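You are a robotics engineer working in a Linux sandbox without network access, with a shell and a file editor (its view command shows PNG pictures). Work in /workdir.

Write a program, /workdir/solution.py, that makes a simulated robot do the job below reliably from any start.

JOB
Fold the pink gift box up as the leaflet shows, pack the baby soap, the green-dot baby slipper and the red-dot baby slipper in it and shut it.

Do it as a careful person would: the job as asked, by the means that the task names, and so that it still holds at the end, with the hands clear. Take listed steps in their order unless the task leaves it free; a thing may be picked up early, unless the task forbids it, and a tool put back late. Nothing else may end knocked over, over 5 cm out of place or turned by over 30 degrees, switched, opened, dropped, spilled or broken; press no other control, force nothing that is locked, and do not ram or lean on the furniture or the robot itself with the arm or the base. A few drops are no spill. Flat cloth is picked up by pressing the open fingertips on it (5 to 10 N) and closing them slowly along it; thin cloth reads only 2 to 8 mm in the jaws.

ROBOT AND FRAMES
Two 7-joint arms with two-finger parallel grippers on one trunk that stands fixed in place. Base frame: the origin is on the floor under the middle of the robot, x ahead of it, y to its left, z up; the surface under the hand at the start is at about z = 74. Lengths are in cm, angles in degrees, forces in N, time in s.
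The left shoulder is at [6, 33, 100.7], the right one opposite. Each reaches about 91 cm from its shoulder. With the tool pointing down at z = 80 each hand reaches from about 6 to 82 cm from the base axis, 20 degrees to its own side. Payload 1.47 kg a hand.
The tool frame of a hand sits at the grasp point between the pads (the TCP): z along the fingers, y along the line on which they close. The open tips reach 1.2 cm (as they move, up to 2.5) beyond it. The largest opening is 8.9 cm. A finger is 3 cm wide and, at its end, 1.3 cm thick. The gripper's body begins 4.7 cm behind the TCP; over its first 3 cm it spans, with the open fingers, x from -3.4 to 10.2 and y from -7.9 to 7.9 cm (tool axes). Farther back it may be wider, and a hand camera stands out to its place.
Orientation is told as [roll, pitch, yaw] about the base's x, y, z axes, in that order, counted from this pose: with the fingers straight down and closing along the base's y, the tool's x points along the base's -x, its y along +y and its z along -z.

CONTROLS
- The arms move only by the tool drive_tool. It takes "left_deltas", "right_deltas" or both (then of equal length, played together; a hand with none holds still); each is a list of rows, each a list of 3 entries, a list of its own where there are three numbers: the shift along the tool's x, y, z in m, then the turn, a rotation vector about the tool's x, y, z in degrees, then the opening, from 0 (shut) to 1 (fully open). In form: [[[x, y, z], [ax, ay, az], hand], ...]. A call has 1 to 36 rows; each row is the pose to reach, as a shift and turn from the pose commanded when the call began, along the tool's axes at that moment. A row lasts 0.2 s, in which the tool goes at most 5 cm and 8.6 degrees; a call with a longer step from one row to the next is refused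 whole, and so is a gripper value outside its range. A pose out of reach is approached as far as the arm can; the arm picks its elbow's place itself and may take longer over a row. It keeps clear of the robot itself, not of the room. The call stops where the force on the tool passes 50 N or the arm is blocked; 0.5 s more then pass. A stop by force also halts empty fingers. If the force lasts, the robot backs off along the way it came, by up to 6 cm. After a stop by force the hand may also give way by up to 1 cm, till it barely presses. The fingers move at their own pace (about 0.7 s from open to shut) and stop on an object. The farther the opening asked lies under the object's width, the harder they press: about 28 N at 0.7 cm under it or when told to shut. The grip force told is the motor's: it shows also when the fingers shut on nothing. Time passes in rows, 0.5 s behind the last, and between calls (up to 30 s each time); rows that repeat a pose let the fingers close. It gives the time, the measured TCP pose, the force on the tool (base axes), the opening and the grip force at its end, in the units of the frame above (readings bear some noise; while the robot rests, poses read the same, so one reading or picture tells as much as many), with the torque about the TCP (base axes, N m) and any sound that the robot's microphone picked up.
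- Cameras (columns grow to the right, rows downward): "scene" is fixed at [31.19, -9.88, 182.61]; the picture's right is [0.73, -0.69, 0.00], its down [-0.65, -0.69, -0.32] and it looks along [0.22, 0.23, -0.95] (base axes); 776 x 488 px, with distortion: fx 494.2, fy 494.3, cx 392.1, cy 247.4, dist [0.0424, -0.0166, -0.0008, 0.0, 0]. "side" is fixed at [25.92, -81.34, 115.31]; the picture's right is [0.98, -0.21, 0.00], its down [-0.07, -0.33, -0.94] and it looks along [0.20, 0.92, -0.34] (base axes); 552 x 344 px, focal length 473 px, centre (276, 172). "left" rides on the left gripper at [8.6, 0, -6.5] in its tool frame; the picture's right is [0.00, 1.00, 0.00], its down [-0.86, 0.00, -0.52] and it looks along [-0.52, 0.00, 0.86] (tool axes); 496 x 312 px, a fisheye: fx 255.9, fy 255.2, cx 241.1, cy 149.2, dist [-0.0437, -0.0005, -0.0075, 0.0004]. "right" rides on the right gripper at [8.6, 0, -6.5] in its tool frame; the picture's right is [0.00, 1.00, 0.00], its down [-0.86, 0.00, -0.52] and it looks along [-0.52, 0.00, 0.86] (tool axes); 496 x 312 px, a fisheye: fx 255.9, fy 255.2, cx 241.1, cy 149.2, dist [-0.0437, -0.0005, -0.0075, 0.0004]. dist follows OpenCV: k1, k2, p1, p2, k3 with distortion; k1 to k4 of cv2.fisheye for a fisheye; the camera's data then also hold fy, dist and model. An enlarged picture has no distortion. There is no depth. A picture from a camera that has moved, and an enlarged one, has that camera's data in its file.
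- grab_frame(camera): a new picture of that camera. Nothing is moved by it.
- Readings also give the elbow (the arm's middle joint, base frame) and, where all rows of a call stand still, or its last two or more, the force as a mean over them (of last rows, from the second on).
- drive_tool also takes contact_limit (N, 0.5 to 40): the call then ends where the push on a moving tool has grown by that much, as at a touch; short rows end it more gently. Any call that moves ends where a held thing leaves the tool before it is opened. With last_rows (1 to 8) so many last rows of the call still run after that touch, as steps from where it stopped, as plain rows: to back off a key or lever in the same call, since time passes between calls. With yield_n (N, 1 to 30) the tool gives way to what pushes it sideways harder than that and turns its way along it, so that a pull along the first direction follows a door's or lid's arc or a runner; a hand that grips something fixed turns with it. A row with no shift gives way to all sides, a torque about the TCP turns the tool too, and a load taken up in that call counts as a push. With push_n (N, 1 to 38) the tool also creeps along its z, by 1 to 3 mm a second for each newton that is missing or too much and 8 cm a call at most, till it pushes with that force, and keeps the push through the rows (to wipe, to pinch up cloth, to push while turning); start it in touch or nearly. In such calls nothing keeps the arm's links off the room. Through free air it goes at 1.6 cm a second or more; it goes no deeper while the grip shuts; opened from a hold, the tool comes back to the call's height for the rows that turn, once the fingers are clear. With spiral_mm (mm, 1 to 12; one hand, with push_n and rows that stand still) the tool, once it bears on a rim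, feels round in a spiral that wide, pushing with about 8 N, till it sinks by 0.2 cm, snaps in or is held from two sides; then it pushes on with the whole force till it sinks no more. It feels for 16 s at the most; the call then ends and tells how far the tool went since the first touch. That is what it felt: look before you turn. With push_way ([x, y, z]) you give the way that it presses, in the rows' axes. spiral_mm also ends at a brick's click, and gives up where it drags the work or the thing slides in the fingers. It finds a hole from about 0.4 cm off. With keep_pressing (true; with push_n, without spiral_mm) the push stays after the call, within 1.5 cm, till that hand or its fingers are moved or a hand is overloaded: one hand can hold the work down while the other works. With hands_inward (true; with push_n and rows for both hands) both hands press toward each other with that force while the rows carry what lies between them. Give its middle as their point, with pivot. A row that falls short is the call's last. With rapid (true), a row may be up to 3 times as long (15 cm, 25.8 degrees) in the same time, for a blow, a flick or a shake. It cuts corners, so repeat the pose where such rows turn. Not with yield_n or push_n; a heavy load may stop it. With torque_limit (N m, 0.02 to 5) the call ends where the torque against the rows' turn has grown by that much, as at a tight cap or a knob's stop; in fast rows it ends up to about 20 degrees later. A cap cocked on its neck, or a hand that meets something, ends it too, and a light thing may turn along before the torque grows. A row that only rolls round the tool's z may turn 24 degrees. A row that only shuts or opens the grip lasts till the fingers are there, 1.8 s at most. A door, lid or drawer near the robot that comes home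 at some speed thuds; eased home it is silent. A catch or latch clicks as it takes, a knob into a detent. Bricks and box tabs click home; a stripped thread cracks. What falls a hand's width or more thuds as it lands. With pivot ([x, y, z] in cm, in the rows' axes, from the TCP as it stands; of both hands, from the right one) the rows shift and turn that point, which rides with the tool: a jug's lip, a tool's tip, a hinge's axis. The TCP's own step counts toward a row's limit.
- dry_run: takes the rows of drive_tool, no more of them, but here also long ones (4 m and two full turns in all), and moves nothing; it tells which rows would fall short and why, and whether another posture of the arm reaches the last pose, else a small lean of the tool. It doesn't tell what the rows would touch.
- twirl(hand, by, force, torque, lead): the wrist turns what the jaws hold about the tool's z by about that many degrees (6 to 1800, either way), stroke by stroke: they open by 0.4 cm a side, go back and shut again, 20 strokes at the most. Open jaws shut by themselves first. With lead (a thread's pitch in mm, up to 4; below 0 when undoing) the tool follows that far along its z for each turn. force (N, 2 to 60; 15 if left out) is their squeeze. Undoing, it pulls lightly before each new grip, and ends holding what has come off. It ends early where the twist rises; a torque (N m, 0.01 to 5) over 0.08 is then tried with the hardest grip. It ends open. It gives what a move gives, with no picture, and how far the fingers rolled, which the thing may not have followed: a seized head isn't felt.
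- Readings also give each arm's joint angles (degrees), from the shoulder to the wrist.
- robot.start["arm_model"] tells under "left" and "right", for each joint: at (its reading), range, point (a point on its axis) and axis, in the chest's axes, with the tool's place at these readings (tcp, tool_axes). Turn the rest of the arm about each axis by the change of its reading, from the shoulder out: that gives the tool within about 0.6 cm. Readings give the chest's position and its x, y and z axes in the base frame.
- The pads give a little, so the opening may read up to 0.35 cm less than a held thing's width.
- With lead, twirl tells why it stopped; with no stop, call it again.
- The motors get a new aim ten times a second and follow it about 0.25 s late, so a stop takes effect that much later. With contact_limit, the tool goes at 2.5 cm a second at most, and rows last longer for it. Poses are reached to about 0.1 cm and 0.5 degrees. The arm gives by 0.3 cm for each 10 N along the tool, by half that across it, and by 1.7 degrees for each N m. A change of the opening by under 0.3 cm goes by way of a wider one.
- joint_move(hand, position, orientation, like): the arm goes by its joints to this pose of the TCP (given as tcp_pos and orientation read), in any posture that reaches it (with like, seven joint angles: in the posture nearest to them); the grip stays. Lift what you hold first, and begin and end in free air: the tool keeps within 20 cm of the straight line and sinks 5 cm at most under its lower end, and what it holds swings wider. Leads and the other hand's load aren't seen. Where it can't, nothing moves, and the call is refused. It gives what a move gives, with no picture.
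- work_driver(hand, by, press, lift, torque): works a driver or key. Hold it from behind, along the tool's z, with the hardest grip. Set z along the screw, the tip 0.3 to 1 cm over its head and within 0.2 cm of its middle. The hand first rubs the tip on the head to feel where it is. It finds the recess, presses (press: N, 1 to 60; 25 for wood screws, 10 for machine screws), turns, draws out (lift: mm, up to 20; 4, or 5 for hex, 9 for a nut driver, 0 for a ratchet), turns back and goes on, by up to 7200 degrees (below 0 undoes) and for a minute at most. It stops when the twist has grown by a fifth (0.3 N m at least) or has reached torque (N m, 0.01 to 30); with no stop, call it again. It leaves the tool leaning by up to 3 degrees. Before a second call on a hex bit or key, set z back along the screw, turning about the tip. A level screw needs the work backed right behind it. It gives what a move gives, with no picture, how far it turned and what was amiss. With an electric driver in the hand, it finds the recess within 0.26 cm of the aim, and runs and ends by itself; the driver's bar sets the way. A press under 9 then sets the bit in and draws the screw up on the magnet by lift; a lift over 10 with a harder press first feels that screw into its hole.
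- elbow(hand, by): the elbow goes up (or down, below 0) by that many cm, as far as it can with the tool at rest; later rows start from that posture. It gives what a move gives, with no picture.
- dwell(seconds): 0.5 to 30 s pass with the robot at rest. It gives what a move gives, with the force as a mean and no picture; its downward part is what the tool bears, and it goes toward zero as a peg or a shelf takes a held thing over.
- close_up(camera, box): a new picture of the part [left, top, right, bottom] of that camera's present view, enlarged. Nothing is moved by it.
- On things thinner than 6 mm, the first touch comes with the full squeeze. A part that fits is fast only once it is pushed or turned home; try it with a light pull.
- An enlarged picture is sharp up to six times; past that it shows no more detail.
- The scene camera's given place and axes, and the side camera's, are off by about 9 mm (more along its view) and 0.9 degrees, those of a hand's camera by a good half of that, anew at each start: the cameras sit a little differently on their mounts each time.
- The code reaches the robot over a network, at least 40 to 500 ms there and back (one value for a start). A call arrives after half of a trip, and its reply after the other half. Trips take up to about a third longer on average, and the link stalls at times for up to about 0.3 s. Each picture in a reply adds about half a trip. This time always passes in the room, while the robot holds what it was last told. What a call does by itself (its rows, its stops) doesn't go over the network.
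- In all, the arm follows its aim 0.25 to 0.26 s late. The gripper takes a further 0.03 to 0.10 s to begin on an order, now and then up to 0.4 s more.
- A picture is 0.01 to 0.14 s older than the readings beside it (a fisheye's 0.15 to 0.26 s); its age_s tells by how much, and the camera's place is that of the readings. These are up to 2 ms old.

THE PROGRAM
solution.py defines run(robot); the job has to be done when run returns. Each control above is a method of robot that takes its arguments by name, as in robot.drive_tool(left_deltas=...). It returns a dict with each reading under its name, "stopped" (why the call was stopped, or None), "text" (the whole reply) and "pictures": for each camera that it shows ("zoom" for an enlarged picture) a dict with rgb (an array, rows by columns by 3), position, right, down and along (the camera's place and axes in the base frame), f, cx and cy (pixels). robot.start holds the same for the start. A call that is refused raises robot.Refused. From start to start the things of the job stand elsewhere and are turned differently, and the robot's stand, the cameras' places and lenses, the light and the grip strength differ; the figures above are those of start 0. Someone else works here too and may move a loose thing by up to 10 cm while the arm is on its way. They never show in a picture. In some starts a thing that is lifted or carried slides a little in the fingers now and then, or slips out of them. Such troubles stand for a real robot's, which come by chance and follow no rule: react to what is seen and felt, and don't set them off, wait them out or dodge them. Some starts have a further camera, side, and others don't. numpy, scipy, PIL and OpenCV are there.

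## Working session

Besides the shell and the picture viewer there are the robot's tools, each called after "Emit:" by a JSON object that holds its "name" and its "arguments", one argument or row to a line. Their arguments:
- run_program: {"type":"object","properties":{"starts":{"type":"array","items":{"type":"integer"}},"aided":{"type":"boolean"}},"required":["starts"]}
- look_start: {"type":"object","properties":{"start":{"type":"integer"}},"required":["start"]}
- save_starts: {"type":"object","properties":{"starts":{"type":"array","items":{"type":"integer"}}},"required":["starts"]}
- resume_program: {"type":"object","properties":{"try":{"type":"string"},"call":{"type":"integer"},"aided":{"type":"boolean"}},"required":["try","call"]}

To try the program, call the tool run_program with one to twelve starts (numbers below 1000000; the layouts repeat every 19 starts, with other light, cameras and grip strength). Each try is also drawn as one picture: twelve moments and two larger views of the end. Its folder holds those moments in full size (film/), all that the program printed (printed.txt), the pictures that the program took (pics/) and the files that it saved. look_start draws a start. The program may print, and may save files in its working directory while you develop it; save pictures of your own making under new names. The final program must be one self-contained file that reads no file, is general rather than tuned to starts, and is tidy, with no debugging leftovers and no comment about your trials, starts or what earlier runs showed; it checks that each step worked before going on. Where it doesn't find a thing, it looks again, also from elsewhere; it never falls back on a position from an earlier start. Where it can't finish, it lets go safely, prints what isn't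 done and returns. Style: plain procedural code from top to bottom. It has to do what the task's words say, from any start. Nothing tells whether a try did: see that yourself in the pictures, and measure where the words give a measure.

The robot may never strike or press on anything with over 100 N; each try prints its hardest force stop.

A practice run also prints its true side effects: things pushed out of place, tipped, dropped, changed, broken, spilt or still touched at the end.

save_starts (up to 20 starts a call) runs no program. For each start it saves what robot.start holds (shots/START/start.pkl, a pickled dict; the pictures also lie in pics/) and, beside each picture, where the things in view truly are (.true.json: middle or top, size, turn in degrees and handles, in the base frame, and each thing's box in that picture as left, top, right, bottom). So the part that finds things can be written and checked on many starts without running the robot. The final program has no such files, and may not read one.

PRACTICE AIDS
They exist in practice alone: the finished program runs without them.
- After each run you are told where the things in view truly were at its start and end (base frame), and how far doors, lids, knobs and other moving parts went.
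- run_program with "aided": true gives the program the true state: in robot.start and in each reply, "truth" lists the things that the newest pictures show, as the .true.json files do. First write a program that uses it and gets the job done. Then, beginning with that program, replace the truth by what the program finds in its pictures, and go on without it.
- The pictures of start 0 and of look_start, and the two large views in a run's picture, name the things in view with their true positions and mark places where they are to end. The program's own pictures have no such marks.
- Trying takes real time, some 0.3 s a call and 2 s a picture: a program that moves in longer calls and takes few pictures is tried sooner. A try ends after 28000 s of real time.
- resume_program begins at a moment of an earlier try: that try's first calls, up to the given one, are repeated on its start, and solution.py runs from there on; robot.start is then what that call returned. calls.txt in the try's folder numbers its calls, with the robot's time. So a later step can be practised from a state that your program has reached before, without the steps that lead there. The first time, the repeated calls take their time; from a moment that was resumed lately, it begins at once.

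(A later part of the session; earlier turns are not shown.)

View /workdir/v.png

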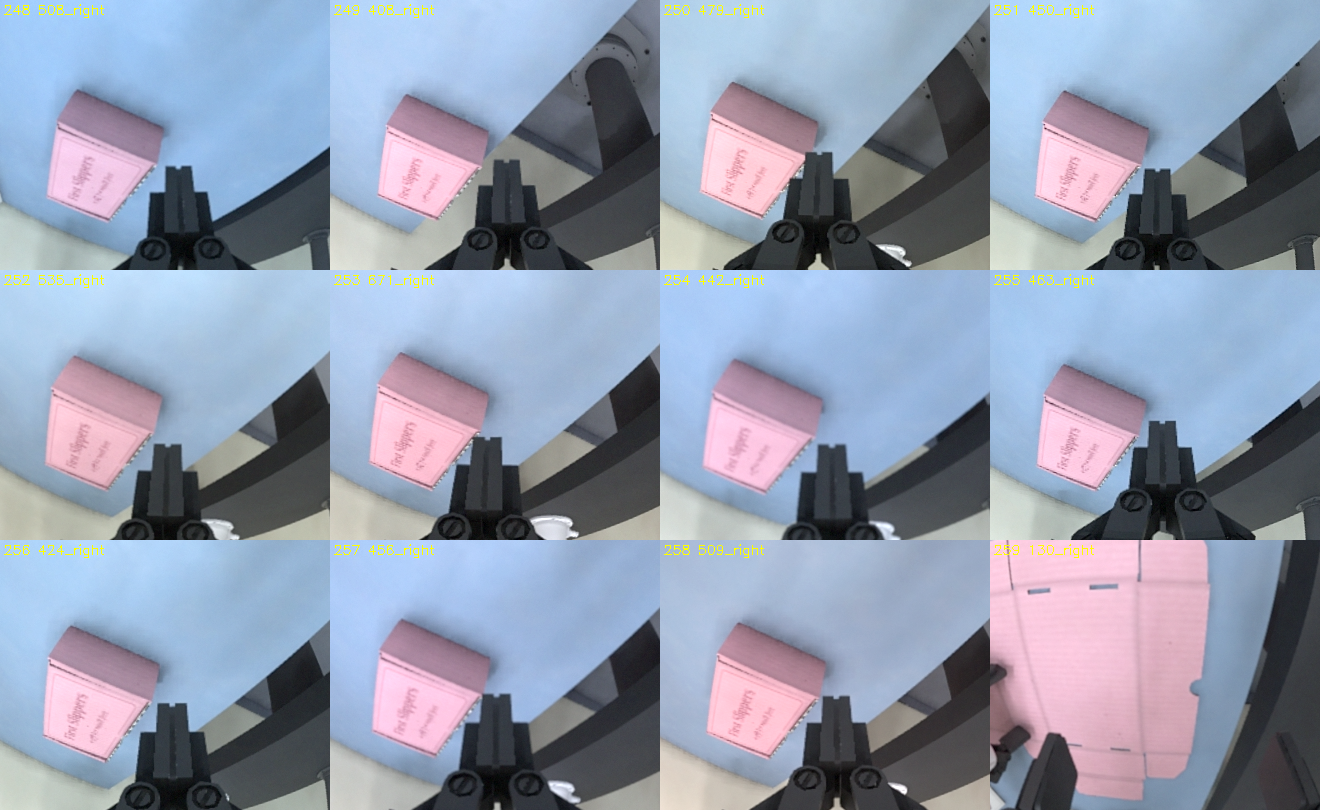

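View /workdir/v2.png

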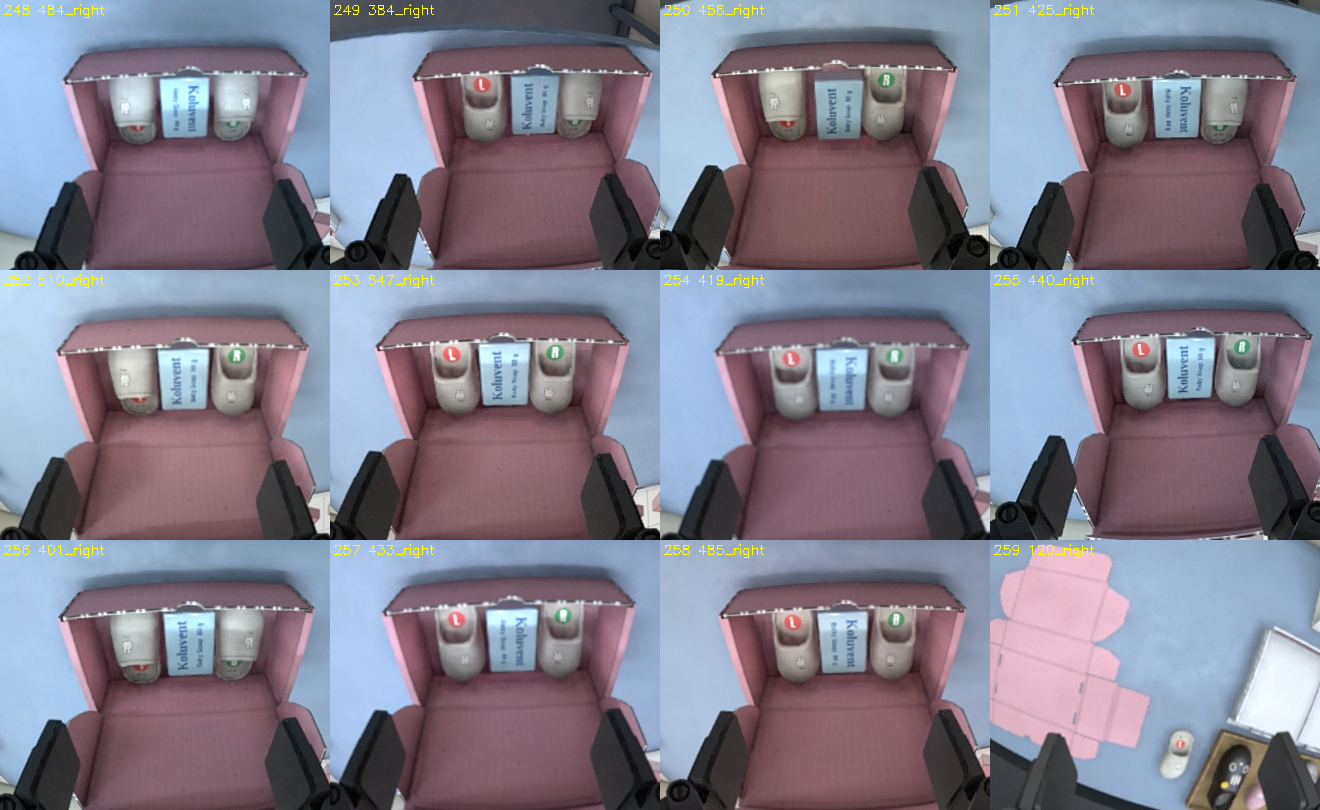

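View /workdir/runs/112_start259/film.png

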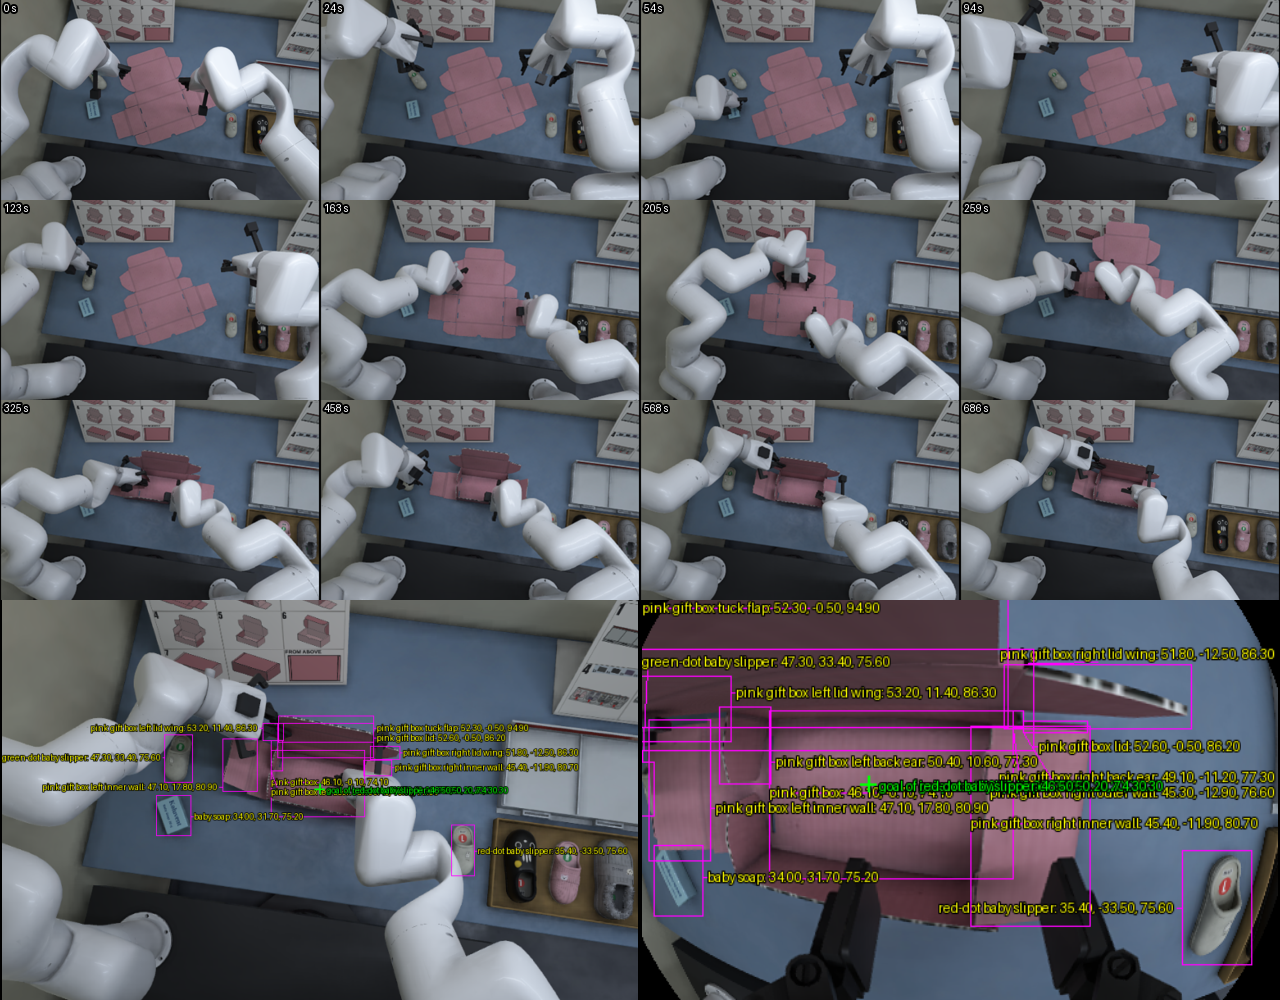

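```bash
cd /workdir; ls; cmp solution.py solution_tested_112.py && echo same; cat dev/fold.py
```

```text
__pycache__
dev
dev_bak_074
dev_bak_081
dev_bak_088
dev_bak_090
dev_bak_095
dev_bak_112
layouts.png
m_right.png
m_scene.png
pics
runs
shots
solution.py
solution_tested_092.py
solution_tested_095.py
solution_tested_101.py
solution_tested_112.py
start0
v.png
v2.png
same


# ---- Folding ----

def work(side, poses, **options):
    """Lead the hand of one side through poses that are given for the right-hand side of the box."""
    move(hand_of(side), [mirrored(pose, side) for pose in poses], **options)


def box_force(hand):
    return turn(UP, S.box[2]).T @ force(hand)


def holds_card(hand):
    return 0.14 < S.read[hand + "_width"] < 0.7


def swing(side, pose):
    swing_to(hand_of(side), on_box(mirrored(pose, side)))


def step_aside(side):
    """Draw the hand back beside the box and bring its arm into the plain posture."""
    hand, plain = hand_of(side), on_box(mirrored(tip_at((22, -2, 17), axes(30, 15, 0)), side))
    here = S.aim[hand]
    go(hand, [here._replace(p=plain.p + 6 * (here.R - plain.R)[:, 2])])
    swing_to(hand, plain)
    go(hand, [plain])


def bears_on_card(hand, seconds):
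    """Keep still while a crease sets, and feel whether the panel pushes back."""
    wait(seconds)
    return np.linalg.norm(force(hand)) > 0.35


def crease(side, panel, approach, push, seconds, retreat):
    """Push a panel so far over that it springs back to about a right angle."""
    for _ in range(2):
        work(side, approach, step=2.5)
        work(side, push, step=0.9)
        felt = bears_on_card(hand_of(side), seconds)
        work(side, retreat, step=1.8)
        if felt:
            return
    raise Trouble(f"the {panel} could not be folded")


def on_arc(hinge, outward, radius, angle):
    """A point of a panel that is folded up by an angle, and the normal of its lower face."""
    c, s = cs(angle)
    outward = np.asarray(outward, float)
    return vec(*hinge, CARD / 2) + radius * (c * outward + s * UP), s * outward - c * UP


def on_front_edge(angle, low, push, lean=2.5):
    """The outer finger of the open hand at the blank's front edge, as that swings up about the back crease."""
    point = on_arc((6, FLOOR_Y), (0, -1, 0), 2 * FLOOR_Y + WALL, angle)[0]
    return tip_at(point + vec(0, push, -low), axes(0, lean, -90), OPEN, 1)


def prise_front(newtons):
    """Lift the flat front edge by a finger's pad that is pressed against it. Beyond the table's edge the finger goes lower."""
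    lean, sink = (9, 0.22) if overhang() > 0 else (2.5, 0.06)
    move("right", on_front_edge(0, -1.5, -0.7, lean))
    for low in np.arange(CARD / 2, 0.85, sink):
        move("right", on_front_edge(0, low, -0.7, lean), step=0.5, rest=3)
        if force("right")[2] > 1.5:
            break
    depth = 0.4
    for _ in range(5):
        move("right", on_front_edge(0, low, depth, lean), step=0.25, rest=2)
        push = box_force("right")
        missing = newtons + push[1] + 0.3 * push[2]
        if missing < 0.8:
            break
        depth += min(missing / 9, 0.6)
    way, angle = [], 0.0
    while angle < 35:
        angle += min(0.19 + angle / 8, 2.2)
        way.append(on_front_edge(angle, low + depth * cs(angle)[1], depth * cs(angle)[0], np.interp(angle, (2, 12), (lean, 2.5))))
    move("right", way)
    move("right", [shifted(pose, y=-0.5) for pose in way[-3:-10:-3]] + [shifted(way[-9], y=-2.5)], step=2)


def pinch_front(tilt=0.0, width=0.0):
    """Pose that grips the upright front wall while the floor is tilted up about the back crease."""
    crease = on_arc((6, FLOOR_Y), (0, -1, 0), 2 * FLOOR_Y, tilt)[0]
    return tip_at(crease + 3.0 * UP, axes(0), width)


BACK_HOLD = touching((-3, 11, CARD), UP, axes(90, 28, 90), OPEN)
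FLAP_HOLD = touching((-21.8, 0, CARD), UP, axes(180, 15, 180), OPEN)


def hold_blank():
    """Hold the flat blank down by its back wall."""
    swing_to("left", Pose(vec(45, 24, S.table + 26), on_box(BACK_HOLD).R, OPEN))
    swing_to("right", Pose(vec(40, -18, S.table + 26), on_box(on_front_edge(0, 0, 0)).R, OPEN))
    move("left", [shifted(BACK_HOLD, y=-5, z=9), shifted(BACK_HOLD, z=3)])
    move("right", on_front_edge(0, -14, -1.5))
    press("left", on_box(BACK_HOLD), 18)
    if not blank_is_there(["right"]):
        raise Trouble("the blank is not where it was")


def grip_front_wall():
    """Lift the front edge, so that the floor swings up about the back crease, and pinch the front wall."""
    for newtons in (6, 8, 10):
        move("right", on_front_edge(0, -14, -1.5))
        prise_front(newtons)
        move("right", [on_front_edge(0, -0.3, -0.7), on_front_edge(0, -0.3, 0.3)], step=2)
        move("right", [on_front_edge(angle, 1.4, push)
                       for angle, push in ((6, 0.8), (12, 0.8), (18, 0.7), (24, 0.6), (30, 0.5))], step=0.5)
        move("right", [on_front_edge(angle, 0.3 + angle / 30, 0.3) for angle in (36, 42, 48, 54, 60, 65)]
             + [pinch_front(76, OPEN)], step=0.9)
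        move("right", [pinch_front(76, width) for width in (5, 2.5, 0)], rest=4)
        if holds_card("right"):
            return
        move("right", [pinch_front(76, OPEN)] * 4 + [shifted(pinch_front(76, OPEN), y=-14, z=4)])
    raise Trouble("the front wall could not be lifted")


def lift_walls(station):
    """Fold the floor up against the held back wall, then set it down at the station with both long walls raised."""
    move("right", [pinch_front(tilt) for tilt in (82, 88, 93, 97)], step=1.2, rest=6)
    move("right", [pinch_front(tilt) for tilt in range(90, 49, -5)], step=1.2)
    move("left", [shifted(BACK_HOLD, z=0.5), shifted(BACK_HOLD, y=-2, z=5), shifted(BACK_HOLD, x=-12, y=-3, z=18),
                  shifted(FLAP_HOLD, y=6, z=20)], step=2.5)
    move("right", [pinch_front(tilt) for tilt in range(45, 4, -5)], step=1.2)
    S.box = station
    move("right", [pinch_front(5), pinch_front(0)], step=1.2, swing=2.5, rest=2)
    if not holds_card("right"):
        raise Trouble("the front wall slipped out of the fingers")


def on_front(angle):
    """The open hand's outer finger against the outer face of the front wall."""
    point, normal = on_arc((-5, -FLOOR_Y), (0, -1, 0), 4.8, angle)
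    return tip_at(point + normal * CARD / 2, axes(0, 10, -90), OPEN, 1)


def on_back(angle, x, radius, lean, toward):
    """Shut fingers on the outer face of the back wall or of the lid, which stand at an angle."""
    point, normal = on_arc((x, FLOOR_Y), (0, 1, 0), radius, angle)
    return touching(point + normal * CARD / 2, normal, axes(90, lean, toward))


BACK_WAY = [on_back(*stage) for stage in (
    (29, 11.8, 13.5, 62, 22), (42, 11.8, 13, 62, 22), (55, 11.5, 12.5, 60, 20), (68, 10.5, 12, 56, 20), (80, 9, 12, 52, 20),
    (92, 8, 11, 46, 20), (104, 7, 10, 40, 22), (116, 6, 9, 34, 26), (128, 5, 8, 28, 32), (139, 4, 7.5, 23, 40),
    (151, 3, 7.2, 19, 45))]


def crease_walls():
    """Bend the front and the back wall so far over that they spring back to upright."""
    move("left", shifted(FLAP_HOLD, z=4))
    press("left", on_box(FLAP_HOLD), 20)
    move("right", [pinch_front(0, width) for width in (3, 6, OPEN)] + [shifted(pinch_front(0, OPEN), y=-1.5)], step=2.5)
    crease(1, "front wall", [shifted(on_front(55), y=-2.5)], [on_front(angle) for angle in np.linspace(58, 157, 10)], 6,
           [on_front(angle) for angle in (135, 120, 100, 80)] + [shifted(on_front(70), y=-1.5, z=z) for z in (0, 9)])
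    crease(1, "back wall", [tip_at((22, 3, 16), axes(60, 30, 0)), shifted(BACK_WAY[0], x=7, z=4), shifted(BACK_WAY[0], x=6)],
           BACK_WAY, 6, BACK_WAY[-2:2:-1] + [shifted(BACK_WAY[3], x=7, y=1)])
    step_aside(1)


def front_grip(width=0.0, lift=0.0):
    return tip_at((5.5, -FLOOR_Y, 3.4 + lift), axes(0, 10, 0), width)


def hold_front(side):
    """Pinch the upright front wall, which holds the box and sets it square."""
    work(side, [shifted(front_grip(5, 11), x=2), front_grip(5, 5), front_grip(5)], step=2.5)
    work(side, [front_grip(width) for width in (3, 1.5, 0)], rest=3)
    work(side, [front_grip(0, -0.2)], rest=2)
    if not holds_card(hand_of(side)):
        raise Trouble("the front wall is not between the fingers")


def leave_front(side):
    work(side, [front_grip(width) for width in (2, 5, 5)] + [front_grip(5, 5), shifted(front_grip(5, 12), x=2)], step=3)
    step_aside(side)


def lid_grip(width=0.0, back=0.0, y=0.0, z=0.0):
    R = axes(0, 50, 0)
    return tip_at(vec(7.7, FLOOR_Y - 0.15 + y, 14.1 + z) - back * R[:, 2], R)._replace(width=width)


def hold_lid(side):
    """Pinch the lid at its upper corner, which keeps the back wall upright."""
    work(side, [lid_grip(OPEN, 13, 1.7), lid_grip(OPEN, 0, 1.7)], step=2.5)
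    work(side, [lid_grip(width, 0, width * 0.2) for width in (7, 5, 3.5, 2, 1, 0)], step=0.25, rest=3)
    work(side, [lid_grip(z=-0.3)], rest=2)
    if not holds_card(hand_of(side)):
        raise Trouble("the lid is not between the fingers")


def leave_lid(side):
    work(side, [lid_grip(width) for width in (2, 5, 5)] + [lid_grip(5, 12, 0.5), shifted(lid_grip(5, 12), y=-4)], step=3)
    step_aside(side)


def on_ear(angle, end):
    """Shut fingers on the outer face of the ear of the back (+1) or front (-1) wall."""
    if end > 0:
        wall, height = 84, 1.9
        R = axes(*(np.interp(angle, (20, 60, 90, 120, 140), values)
                   for values in ((105, 92, 70, 70, 70), (52, 47, 42, 42, 42), (-40, -40, -35, -15, -10))))
    else:
        wall, height, R = 90, 2.4, axes(-50, 30, 0)
    c, s = cs(angle)
    tilt = turn((1, 0, 0), end * (wall - 90))
    normal = tilt @ vec(s, end * c, 0)
    point = vec(10.5, end * FLOOR_Y, 0) + tilt @ vec(4.5 * c, -end * 4.5 * s, height + 2.2 * s * np.radians(wall - 90))
    return touching(point + normal * CARD / 2, normal, R)


def fold_ears(side):
    """Push the two ears of one side so far in that they spring back to a right angle."""
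    for end in (1, -1):
        start = on_ear(-28 if end > 0 else -22, end)
        crease(side, "ear", [shifted(start, x=5, z=4), shifted(start, x=4), start],
               [on_ear(angle, end) for angle in np.linspace(-10, 141, 14)], 4,
               [on_ear(angle, end) for angle in (120, 100, 80, 60)] + [shifted(on_ear(60, end), x=7, z=4)])
    step_aside(side)


def across_wall(out):
    """Fingers that close across the side wall, with the wrist leant outward and clear of the lid."""
    return turn((0, 1, 0), out) @ axes(90, 22, -90)


def on_flap_edge(angle, depth, out=18, width=0.0):
    """The back of the inner finger against the free edge of the side flap."""
    R = across_wall(out)
    point = on_arc((FLOOR_X, -3.0), (1, 0, 0), FLAP - depth, angle)[0]
    return tip_at(point + R @ vec(0, 1.33, 2.2), R, width, -1)


def tipped(pose, angle):
    """A pose that rides with the box as its far end is tipped up about the crease at the near end."""
    R, crease = turn((0, 1, 0), angle), vec(FLOOR_X, 0, 0)
    return Pose(crease + R @ (pose.p - crease), R @ pose.R, pose.width)


def raise_side(side):
    """Tip the box, so that a finger gets under the edge of the side flap, and swing that flap upright."""
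    hand, holder, beside = hand_of(side), hand_of(-side), on_flap_edge(13, -2.0)
    swing(side, shifted(beside, z=11))
    for newtons in (3.5, 4.5, 5.5):
        work(side, [shifted(beside, z=5), beside])
        work(-side, [tipped(front_grip(), 6.5)], swing=1.5, rest=2)
        depth = -0.4
        for _ in range(7):
            work(side, [on_flap_edge(13, depth)], step=0.3, rest=2)
            missing = newtons - side * box_force(hand)[0]
            if missing < 0.8:
                break
            depth += min(missing / 9, 0.4)
        drive({holder: [on_box(mirrored(tipped(front_grip(0, -0.2), angle), -side)) for angle in (4.4, 2.2, 0)],
               hand: [on_box(mirrored(on_flap_edge(angle, depth + 0.1), side)) for angle in (15, 17, 19)]}, step=0.3)
        stages = ((34, 18), (42, 18), (52, 18), (65, 15), (80, 10), (93, 10))
        work(side, [on_flap_edge(26, depth + 0.2)] + [on_flap_edge(angle, depth + 0.3, out) for angle, out in stages], step=0.6)
        felt = bears_on_card(hand, 3)
        work(side, [on_flap_edge(75, 0.6, 12), on_flap_edge(55, 0.3), on_flap_edge(42, -1.5),
                    shifted(on_flap_edge(42, -1.5), x=1, z=8)], step=2)
        if felt:
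            return step_aside(side)
    raise Trouble("a side wall could not be raised")


def on_inner_wall(angle, width):
    """The inner finger on the inner wall, which is rolled over from upright by an angle."""
    c, s = cs(angle)
    hinge = vec(FLOOR_X, -2.6, RIM) + 0.68 * vec(-cs(angle / 2)[1], 0, cs(angle / 2)[0])
    normal = vec(c, 0, s)
    return touching(hinge + 4.4 * vec(-s, 0, c) + normal * CARD / 2, normal, across_wall(10), width, (-1,))


def astride(width, z):
    """One finger on each side of the double wall."""
    return tip_at((FLOOR_X + CARD / 2 - max(width, 0.96) / 2, -1.7, z), across_wall(0), width)


def behind_wall(angle, width=OPEN, out=20, radius=5.4):
    """The outer finger behind the outer wall, which stands at an angle."""
    point, normal = on_arc((FLOOR_X, -1.9), (1, 0, 0), radius, angle)
    return tip_at(point + normal * CARD / 2, across_wall(out), width, 1)


def bend_inner_wall(side):
    """Swing the side flap upright and bend its inner wall over the ears, pushing close to the rim so that both its creases give."""
    swing(side, shifted(on_flap_edge(40, -1.5), x=2, z=8))
    work(side, [shifted(on_flap_edge(40, -1.5), x=1, z=6), on_flap_edge(40, -1.0)])
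    stages = ((46, 0.4), (55, 0.6, 18, 1), (65, 0.7, 15, 3), (78, 0.7, 10, 5), (92, 0.7, 10, 7.2))
    work(side, [on_flap_edge(*stage) for stage in stages], step=0.8)
    work(side, [on_inner_wall(*stage) for stage in ((30, 7.2), (65, 7.2), (88, 7.2), (95, 6.4), (96, 5.6))], step=0.7)
    work(side, [behind_wall(90, width, 12, 6.98 - 0.31 * width) for width in np.linspace(5.2, 3.2, 6)], step=0.7)
    work(side, [behind_wall(90, 3.2, 12, 5.25)], step=0.4)
    work(side, [behind_wall(90, *stage) for stage in ((3.6, 10, 4.7), (4.0, 8, 4.1), (4.4, 6, 3.45), (4.8, 3, 2.95))], step=0.5)


def catch_side(side):
    """Feel whether the bent flap has sprung back. If so, push it upright and bring the inner finger onto its inner wall."""
    way = [shifted(behind_wall(28), x=0.6 + 0.36 * z, z=z) for z in (11, 6, 0)] + [behind_wall(angle) for angle in (35, 50, 65, 76)]
    swing(side, way[0])
    work(side, way[1:3], step=2)
    work(side, way[3:], step=0.6)
    if not bears_on_card(hand_of(side), 3):
        work(side, [way[-2], shifted(way[-2], x=4, z=9), way[0]], step=2)
        step_aside(side)
        return False
    work(side, [behind_wall(91, *stage) for stage in ((OPEN,), (8,), (7,), (6,), (5.2,), (5.2, 14, 5), (5.2, 8, 4))], step=0.4)
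    return True


def lock_side(side, clicks):
    """Squeeze the inner wall upright, lifting it where its tabs stick on the floor, and press the tabs into the slots."""
    hand, top = hand_of(side), touching((10.25, -3.0, RIM + 0.27), UP, across_wall(0))
    work(side, [astride(5.2, 2.6)], step=0.5)
    work(side, [astride(width, np.interp(width, (1, 2.4, 3.6, 5.2), (2.0, 1.75, 1.87, 2.5)))
                for width in np.linspace(4.8, 0, 13)], rest=4)
    for z in (2.4, 2.7):
        if S.read[hand + "_width"] > 1.15:
            work(side, [astride(0, z)], step=0.2, rest=4)
    if 0.45 < S.read[hand + "_width"] < 1.4:
        bear_down(hand, 36, 0.8, lambda: S.clicks >= clicks)
        eased = blend(S.aim[hand], measured(hand), 0.9)
        go(hand, [eased._replace(width=width) for width in (0, 1.8)], step=0.6, rest=4)
        work(side, [astride(0, z)._replace(width=3.5) for z in (2.2, 8.5)] + [shifted(top, z=1.6)], step=2, rest=2)
        press(hand, on_box(mirrored(top, side)), 21)
        if S.clicks < clicks:
            bear_down(hand, 34, 0.3, lambda: S.clicks >= clicks)
        work(side, [shifted(top, z=2), shifted(top, x=5, z=4)])
    else:
        work(side, [astride(OPEN, 3)] * 5 + [astride(OPEN, 11), shifted(astride(OPEN, 11), x=9)], step=2)
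    work(side, [tip_at((23, -1, 11), axes(90))])
    step_aside(side)


def roll_side(side):
    """Roll the side flap over the ears into a double wall that stands by itself."""
    clicks = S.clicks + 2
    bend_inner_wall(side)
    for _ in range(3):
        lock_side(side, clicks)
        if S.clicks >= clicks or not catch_side(side):
            return
    raise Trouble("the tabs of an inner wall did not click into their slots")


def fold_box():
    """Raise the long walls, fold the ears in and roll both side walls over them. One hand holds the box while the other works."""
    draw_elbow_in()
    survey(first=True)
    station = plan_station()
    for _ in range(4):
        lay_out(station)
        try:
            hold_blank()
            grip_front_wall()
            break
        except Trouble as trouble:
            print(f"Trying again, as {trouble}.")
            let_go()
            survey()
    else:
        raise Trouble("the first fold could not be made")
    lift_walls(station)
    crease_walls()
    hold_front(1)
    move("left", [shifted(FLAP_HOLD, z=0.5), shifted(FLAP_HOLD, y=-4, z=11)], step=2.5)
    step_aside(-1)
    fold_ears(-1)
    hold_front(-1)
    leave_front(1)
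    fold_ears(1)
    raise_side(1)
    hold_front(1)
    leave_front(-1)
    raise_side(-1)
    hold_lid(-1)
    leave_front(1)
    roll_side(1)
    hold_lid(1)
    leave_lid(-1)
    roll_side(-1)
    leave_lid(1)
```

```bash
cd /workdir; ls runs | tail -20; d=$(ls -d runs/112*259* 2>/dev/null || ls -d runs/112/*259*); echo $d; ls $d; sed -n 205,300p $d/calls.txt | cut -c1-220; cat $d/printed.txt
```

```text
104_start237
105_start237
106_start237
107_start237
108_start237
109_start237
110_start237
111_start237
112_start248
112_start249
112_start250
112_start251
112_start252
112_start253
112_start254
112_start255
112_start256
112_start257
112_start258
112_start259
runs/112_start259
calls.txt
film
film.png
pics
printed.txt
solution.py
205 487.9 s drive_tool
206 490.5 s joint_move
207 491.5 s drive_tool
208 494.8 s drive_tool
209 498.1 s drive_tool
210 499.5 s drive_tool
211 501.8 s drive_tool
212 504.5 s drive_tool
213 507.0 s joint_move
214 508.3 s drive_tool
215 510.7 s joint_move
216 512.0 s drive_tool
217 515.4 s drive_tool
218 519.0 s drive_tool
219 521.4 s drive_tool
220 522.9 s drive_tool
221 524.3 s drive_tool
222 525.3 s drive_tool
223 527.6 s drive_tool
224 528.8 s drive_tool
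225 533.6 s drive_tool
226 535.4 s drive_tool
227 536.9 s drive_tool
228 538.5 s drive_tool
229 540.1 s drive_tool
230 541.6 s drive_tool
231 544.2 s drive_tool
232 546.6 s drive_tool
233 547.7 s drive_tool
234 549.5 s drive_tool
235 551.0 s drive_tool
236 552.4 s drive_tool
237 553.7 s drive_tool
238 555.2 s drive_tool
239 556.8 s drive_tool
240 558.3 s drive_tool
241 559.8 s drive_tool
242 560.9 s drive_tool
243 562.8 s joint_move
244 563.8 s drive_tool
245 566.1 s joint_move
246 568.3 s drive_tool
247 571.0 s drive_tool
248 574.7 s dwell
249 579.1 s drive_tool
250 580.6 s drive_tool
251 585.1 s drive_tool
252 586.8 s drive_tool
253 588.4 s drive_tool
254 589.9 s drive_tool
255 591.4 s drive_tool
256 594.0 s drive_tool
257 596.3 s drive_tool
258 597.6 s drive_tool
259 599.5 s drive_tool
260 601.1 s drive_tool
261 602.4 s drive_tool
262 603.9 s drive_tool
263 605.6 s drive_tool
264 607.0 s drive_tool
265 608.5 s drive_tool
266 610.1 s drive_tool
267 611.4 s drive_tool
268 612.5 s drive_tool
269 616.4 s joint_move
270 617.3 s drive_tool
271 619.5 s joint_move
272 621.8 s drive_tool
273 624.5 s drive_tool
274 628.3 s dwell
275 632.6 s drive_tool
276 634.1 s drive_tool
277 638.6 s drive_tool
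278 640.3 s drive_tool
279 641.8 s drive_tool
280 643.4 s drive_tool
281 644.9 s drive_tool
282 647.9 s drive_tool
283 650.2 s drive_tool
284 651.5 s drive_tool
285 653.2 s drive_tool
286 654.6 s drive_tool
287 656.3 s drive_tool
288 657.9 s drive_tool
289 659.5 s drive_tool
290 661.1 s drive_tool
291 662.3 s drive_tool
292 665.9 s joint_move
293 666.8 s drive_tool
294 669.0 s joint_move
295 671.4 s drive_tool
296 674.1 s drive_tool
297 677.8 s dwell
298 682.2 s drive_tool
299 683.9 s drive_tool
300 686.1 s drive_tool
Trying again, as the left hand was stopped: stopped in row 2 (left hand): the held thing left the tool; the commanded pose is now the measured one.
Stopped, as the tabs of an inner wall did not click into their slots. Not done: fold the box; pack the baby soap; pack the green-dot baby slipper; pack the red-dot baby slipper; shut the box.
```

```bash
cd /workdir/dev; cat x8.py; cat mkraw.py; cat core.py
```

```text
_drive = drive
def drive(ways, *a, **k):
    r = _drive(ways, *a, **k)
    for h in ways:
        m = measured(h); tip = m.p + m.R @ vec(0, 0, reach(m.width))
        if getattr(S, 'talk', 1): print(h, 'F', np.round(box_force(h), 1).tolist(), 'tip', np.round(in_box((*tip[:2], 0))[:2], 1).tolist(), round(tip[2] - S.table, 2), r, S.read.get('heard'))
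    return r

def setup(robot):
    S.robot = robot
    robot.start.setdefault("arm_model", S.model)
    note(robot.start); wait(0.5)
    S.read.setdefault("chest position", [0, 0, 100.7])
    P = mirrored(tip_at((22, -2, 17), axes(30, 15, 0)), -1); m = measured("left")
    yaw = Rotation.from_matrix(m.R @ P.R.T).as_euler("xyz", degrees=True)[2]
    o = m.p - turn(UP, yaw) @ P.p
    S.box = (o[0], o[1], yaw); print(S.box, o[2])
    S.aim = {"left": on_box(P), "right": measured("right")._replace(width=0)}
    S.wall = 70; S.room = np.full(GRID.shape[:2], 20.0)

def run(robot):
    setup(robot)
    S.talk = 0
    print(lies_in_box(look_into_box(-1), ITEMS[1]), S.box)
    S.talk = 1
    settle(-1, ITEMS[1])
import sys
src=''.join(open('/workdir/dev/'+p).read() for p in ('core.py','see.py','plan.py','carry.py','fold.py','pack.py'))+open('/workdir/dev/model.py').read()
open('/workdir/solution.py','w').write(src+open(sys.argv[1]).read())
"""Fold the pink gift box, pack the baby soap and the two baby slippers in it, and shut it.

Lengths are in cm, angles in degrees and forces in N. A place is x, y and a heading in the base frame. The box's frame has its
origin on the table under the middle of the box's floor, x to the right, y toward the lid and z up. Side +1 is the right-hand
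side of the box and side -1 its mirror image.
"""
import re
from collections import namedtuple
from contextlib import suppress
from functools import partial
from itertools import permutations
from types import SimpleNamespace

import cv2
import numpy as np
from scipy.optimize import least_squares
from scipy.spatial.transform import Rotation

Pose = namedtuple("Pose", "p R width")
HANDS = ("left", "right")
SHOULDERS = {"left": (6, 33), "right": (6, -33)}
UP = np.array([0.0, 0.0, 1.0])
DOWN = np.diag([-1.0, 1.0, -1.0])

# The widest opening of the fingers, and the one that is asked for to hold an item.
OPEN, GRIP = 8.9, 1.8

# The card's thickness; the lengths of a wall, a whole side flap and the lid; half the floor; the height of the rim.
CARD = 0.28
WALL, FLAP, LID = 6.09, 12.67, 11.96
FLOOR_X, FLOOR_Y = 10.83, 6.15
RIM = WALL + CARD / 2

# What is known: the latest readings, the poses last asked for, and all that has been seen and heard.
S = SimpleNamespace(robot=None, read={}, aim={}, table=74.0, box=None, places={}, edge=None, wall=None, room=None, clicks=0,
                    tint={}, mount={hand: np.zeros(6) for hand in HANDS})


class Trouble(Exception):
    """A step of the job did not work."""


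# ---- Geometry and motion ----

def vec(*values):
    return np.array(values, float)


def cs(degrees):
    """The cosine and the sine of an angle."""
    return np.cos(np.radians(degrees)), np.sin(np.radians(degrees))


def turn(axis, degrees):
    axis = np.asarray(axis, float)
    return Rotation.from_rotvec(axis / np.linalg.norm(axis) * np.radians(degrees)).as_matrix()


def axes(camera, lean=0.0, toward=0.0):
    """Tool axes: fingers down, camera at a bearing, then the wrist leant toward another bearing."""
    c, s = cs(camera)
    return turn((-cs(toward)[1], cs(toward)[0], 0), lean) @ np.array([[c, s, 0], [s, -c, 0], [0, 0, -1.0]])


def reach(width):
    """How far the fingertips stand out beyond the TCP at an opening."""
    return 1.25 + 5.5 * (np.sqrt(1 - (width / 11.15 - 0.1487) ** 2) - 0.7644)


def tip_at(point, R, width=0.0, finger=0):
    """Pose with the middle of the tips, or the inner tip edge of one finger (+1 or -1), at a point."""
    return Pose(np.asarray(point, float) - R @ vec(0, finger * width / 2, reach(width)), R, width)


TIP_SHAPE = np.array([(side * (1.1 + 0.45 * cs(a)[0]), y, 0.45 * (cs(a)[1] - 1)) for side in (-1, 1) for y in (0, 0.62)
                      for a in range(0, 91, 15)] + [(side * 0.6, 1.33, -0.8) for side in (-1, 1)])


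def touching(point, normal, R, width=0.0, fingers=(-1, 1)):
    """Pose at which the fingertips just touch a face, given by a point on it and its outward normal."""
    shape = np.concatenate([TIP_SHAPE * (1, f, 1) + (0, f * width / 2, reach(width)) for f in fingers]) @ R.T
    depth = -shape @ np.asarray(normal, float)
    weight = np.exp((depth - depth.max()) / 0.2)
    spot = weight @ shape / weight.sum()
    spot -= np.asarray(normal, float) * (depth.max() + spot @ normal)
    return Pose(np.asarray(point, float) - spot, R, width)


def shifted(pose, x=0.0, y=0.0, z=0.0):
    return Pose(pose.p + (x, y, z), pose.R, pose.width)


def mirrored(pose, side):
    """The pose as it is for side +1, or its mirror image across the box's middle for side -1."""
    return Pose(pose.p * (side, 1, 1), np.diag([side, 1, 1.0]) @ pose.R @ np.diag([1.0, side, 1]), pose.width)


def on_box(pose):
    """A pose given in the box's frame, in the base frame."""
    R = turn(UP, S.box[2])
    return Pose(vec(S.box[0], S.box[1], S.table) + R @ pose.p, R @ pose.R, pose.width)


def in_box(place):
    """A place on the table, in the box's frame."""
    return (*(turn(UP, -S.box[2])[:2, :2] @ np.subtract(place[:2], S.box[:2])), wrapped(place[2] - S.box[2]))


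def note(reply):
    """Keep the readings of a reply and count the clicks that were heard."""
    if "time" in reply:
        S.read = {key: value for key, value in S.read.items() if "mean force" not in key}
        S.read.update({key: value for key, value in reply.items() if key != "pictures"})
    S.clicks += str(reply.get("heard", "")).count("click")
    return reply


def measured(hand):
    R = Rotation.from_euler("xyz", S.read[hand + "_orientation"], degrees=True).as_matrix() @ DOWN
    return Pose(vec(*S.read[hand + "_tcp_pos"]), R, S.read[hand + "_width"])


def force(hand):
    return vec(*S.read.get(hand + "_mean force", S.read[hand + "_contact_force"]))


def angle_between(a, b):
    return np.degrees(Rotation.from_matrix(a.T @ b).magnitude())


def blend(a, b, share):
    rotation = Rotation.from_matrix(a.R.T @ b.R).as_rotvec()
    return Pose(a.p + (b.p - a.p) * share, a.R @ Rotation.from_rotvec(rotation * share).as_matrix(), b.width)


def drive(ways, step=3.5, swing=7.5, rest=0, **options):
    """Lead the hands through lists of poses in the base frame, by at most step cm and swing degrees a row.

    Gives the reason if they were stopped. Card that leaves the fingers as it is folded is no reason to stop.
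    """
    rows = {hand: [] for hand in ways}
    here = {hand: S.aim[hand] for hand in ways}
    for i in range(max(len(way) for way in ways.values())):
        there = {hand: way[min(i, len(way) - 1)] for hand, way in ways.items()}
        count = max(max(np.linalg.norm(there[h].p - here[h].p) / step, angle_between(here[h].R, there[h].R) / swing) for h in ways)
        count = max(1, int(np.ceil(count - 1e-6)))
        for hand in ways:
            rows[hand] += [blend(here[hand], there[hand], (k + 1) / count) for k in range(count)]
        here = there
    rows = {hand: way + way[-1:] * rest for hand, way in rows.items()}
    total = len(next(iter(rows.values())))
    for part in np.array_split(np.arange(total), -(-total // 36)):
        deltas = {}
        for hand in ways:
            p, R, _ = S.aim[hand]
            deltas[hand + "_deltas"] = [[(R.T @ (row.p - p) / 100).tolist(),
                                         Rotation.from_matrix(R.T @ row.R).as_rotvec(degrees=True).tolist(),
                                         float(np.clip(row.width / OPEN, 0, 1))] for row in (rows[hand][i] for i in part)]
        reply = note(S.robot.drive_tool(**deltas, **options))
        short = [key for key in reply if "out of reach" in key]
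        for hand in HANDS:
            if hand in ways:
                S.aim[hand] = rows[hand][part[-1]]
            if (reply["stopped"] and (hand in ways or hand in reply["stopped"])) or any(key.startswith(hand) for key in short):
                S.aim[hand] = measured(hand)._replace(width=S.aim[hand].width)
        if "left the tool" in str(reply["stopped"]) and all(S.aim[hand].width != GRIP for hand in ways):
            row = part[0] + int(re.search(r"row (\d+)", reply["stopped"])[1]) - 1
            return drive({hand: way[min(row, total - 1):] for hand, way in rows.items()}, step, swing, **options)
        if reply["stopped"] or short:
            return reply["stopped"] or reply[short[0]]
    return None


def move(hand, poses, **options):
    """Lead one hand through poses given in the box's frame."""
    go(hand, [on_box(pose) for pose in ([poses] if isinstance(poses, Pose) else poses)], **options)


def wrapped(degrees):
    return (degrees + 180) % 360 - 180


def bearing_of(vector):
    return np.degrees(np.arctan2(vector[1], vector[0]))


def outward(hand, point):
    """The bearing from the hand's shoulder to a point."""
    return bearing_of(np.asarray(point)[:2] - SHOULDERS[hand])


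def glide(hand, pose, **options):
    """Go straight to a pose in the base frame, turning the way round that the wrist allows."""
    here = S.aim[hand]
    start, end = (outward(hand, p) + wrapped(bearing_of(R[:, 0]) - outward(hand, p)) for p, R, _ in (here, pose))
    unturned = pose._replace(R=turn(UP, start - end) @ pose.R)
    way = [blend(here, unturned, share) for share in np.linspace(0, 1, 2 + int(abs(end - start) / 60))[1:]]
    go(hand, [row._replace(R=turn(UP, (end - start) * (i + 1) / len(way)) @ row.R) for i, row in enumerate(way)], **options)


def arm_chain(hand, joints):
    """The tool's place and axes, and a point on and the direction of each joint's axis."""
    model = S.robot.start["arm_model"][hand]
    R, t, points, directions = np.eye(3), vec(*S.read["chest position"]), [], []
    for axis, point, change in zip(model["axis"], model["point"], np.asarray(joints) - model["at"]):
        points.append(R @ point + t)
        directions.append(R @ axis)
        step = turn(axis, change)
        R, t = R @ step, t + R @ (point - step @ point)
    return R @ model["tcp"] + t, R @ np.array(model["tool_axes"]).T, np.array(points), np.array(directions)


def posture(hand, pose):
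    """Joint angles that reach a pose with the elbow up. Where the left elbow lies far back, it is drawn in from the wall."""
    side = 1 if hand == "right" else -1
    wrist = pose.p - 22 * pose.R[:, 2] - vec(*SHOULDERS[hand], 0)
    limits = vec(170, 112, 170, 178, 170, 172, 170)
    found = []
    for roll in (0, 110, -110):
        joints = vec(side * np.degrees(np.arctan2(wrist[1], wrist[0])), 0, 0, 90, 0, 80, roll)
        for i in range(50):
            p, R, points, directions = arm_chain(hand, joints)
            error = np.r_[pose.p - p, 20 * Rotation.from_matrix(pose.R @ R.T).as_rotvec()]
            J = np.r_[np.cross(directions, p - points).T, 20 * directions.T]
            change = np.degrees(J.T @ np.linalg.solve(J @ J.T + 0.5 * np.eye(6), error))
            if i < 42:
                free = np.linalg.svd(J)[2][-1]
                inward = np.clip(-2.5 * joints[1] - 30, 0, 25) if hand == "left" else 0
                change -= 0.3 * free * (free[2] * (joints[2] - inward) + 0.15 * free[4] * joints[4])
            joints = np.clip(joints + change * min(1, 15 / (np.abs(change).max() + 1e-9)), -limits, limits)
        found.append((100 * np.linalg.norm(error) + np.abs(joints) @ (0, 0, 1, 0, 0.2, 0, 0.1), joints))
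    return min(found, key=lambda entry: entry[0])[1]


def hand_of(side):
    return "right" if side > 0 else "left"


def rise(hand, height, width):
    """Set the fingers, then go straight up till the TCP is so high above the table or the arm is stretched."""
    here = S.aim[hand]._replace(width=width)
    drive({hand: [here] * 3 + [shifted(here, z=max(0, S.table + height - here.p[2]))]})


def draw_elbow_in():
    """Raise the left elbow if it hangs out toward the wall."""
    if S.read["left_elbow"][1] > 40:
        note(S.robot.elbow(hand="left", by=10))


def wait(seconds):
    note(S.robot.dwell(seconds=seconds))


def swing_to(hand, pose):
    """Go by the joints to a pose in the base frame, with the elbow up. If that is refused, try from above it, then go straight."""
    angles = Rotation.from_matrix(pose.R @ DOWN.T).as_euler("xyz", degrees=True)
    pose = pose._replace(width=S.aim[hand].width)
    for _ in range(2):
        with suppress(S.robot.Refused):
            reply = note(S.robot.joint_move(hand=hand, position=pose.p.tolist(), orientation=angles.tolist(),
                                            like=posture(hand, pose).tolist()))
            S.aim[hand] = measured(hand)._replace(width=pose.width) if reply["stopped"] else pose
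            if reply["stopped"]:
                raise Trouble(f"the {hand} arm was stopped: {reply['stopped']}")
            return
        drive({hand: [S.aim[hand]._replace(p=pose.p + 8 * UP)]})
    glide(hand, pose)


def go(hand, poses, **options):
    """Lead one hand through poses given in the base frame."""
    stopped = drive({hand: poses}, **options)
    if stopped:
        raise Trouble(f"the {hand} hand was stopped: {stopped}")


def bear_down(hand, newtons, first, until=lambda: False):
    """Press straight down from where the hand touches, without pulling sideways."""
    target = shifted(S.aim[hand], z=-first)
    for _ in range(9):
        go(hand, [target], step=0.3, rest=2)
        push = force(hand)
        if abs(push[2] - newtons) < 2.5 or until():
            return
        target = shifted(target, push[0] / 18, push[1] / 18, np.clip((push[2] - newtons) / 20, -0.5, 0.5))


def press(hand, pose, newtons):
    """Come down on the card at a touching pose in the base frame and press on it."""
    go(hand, [shifted(pose, z=1.0), shifted(pose, z=0.2)], step=1.5)
    bear_down(hand, newtons, 0.2 + newtons / 30)
```

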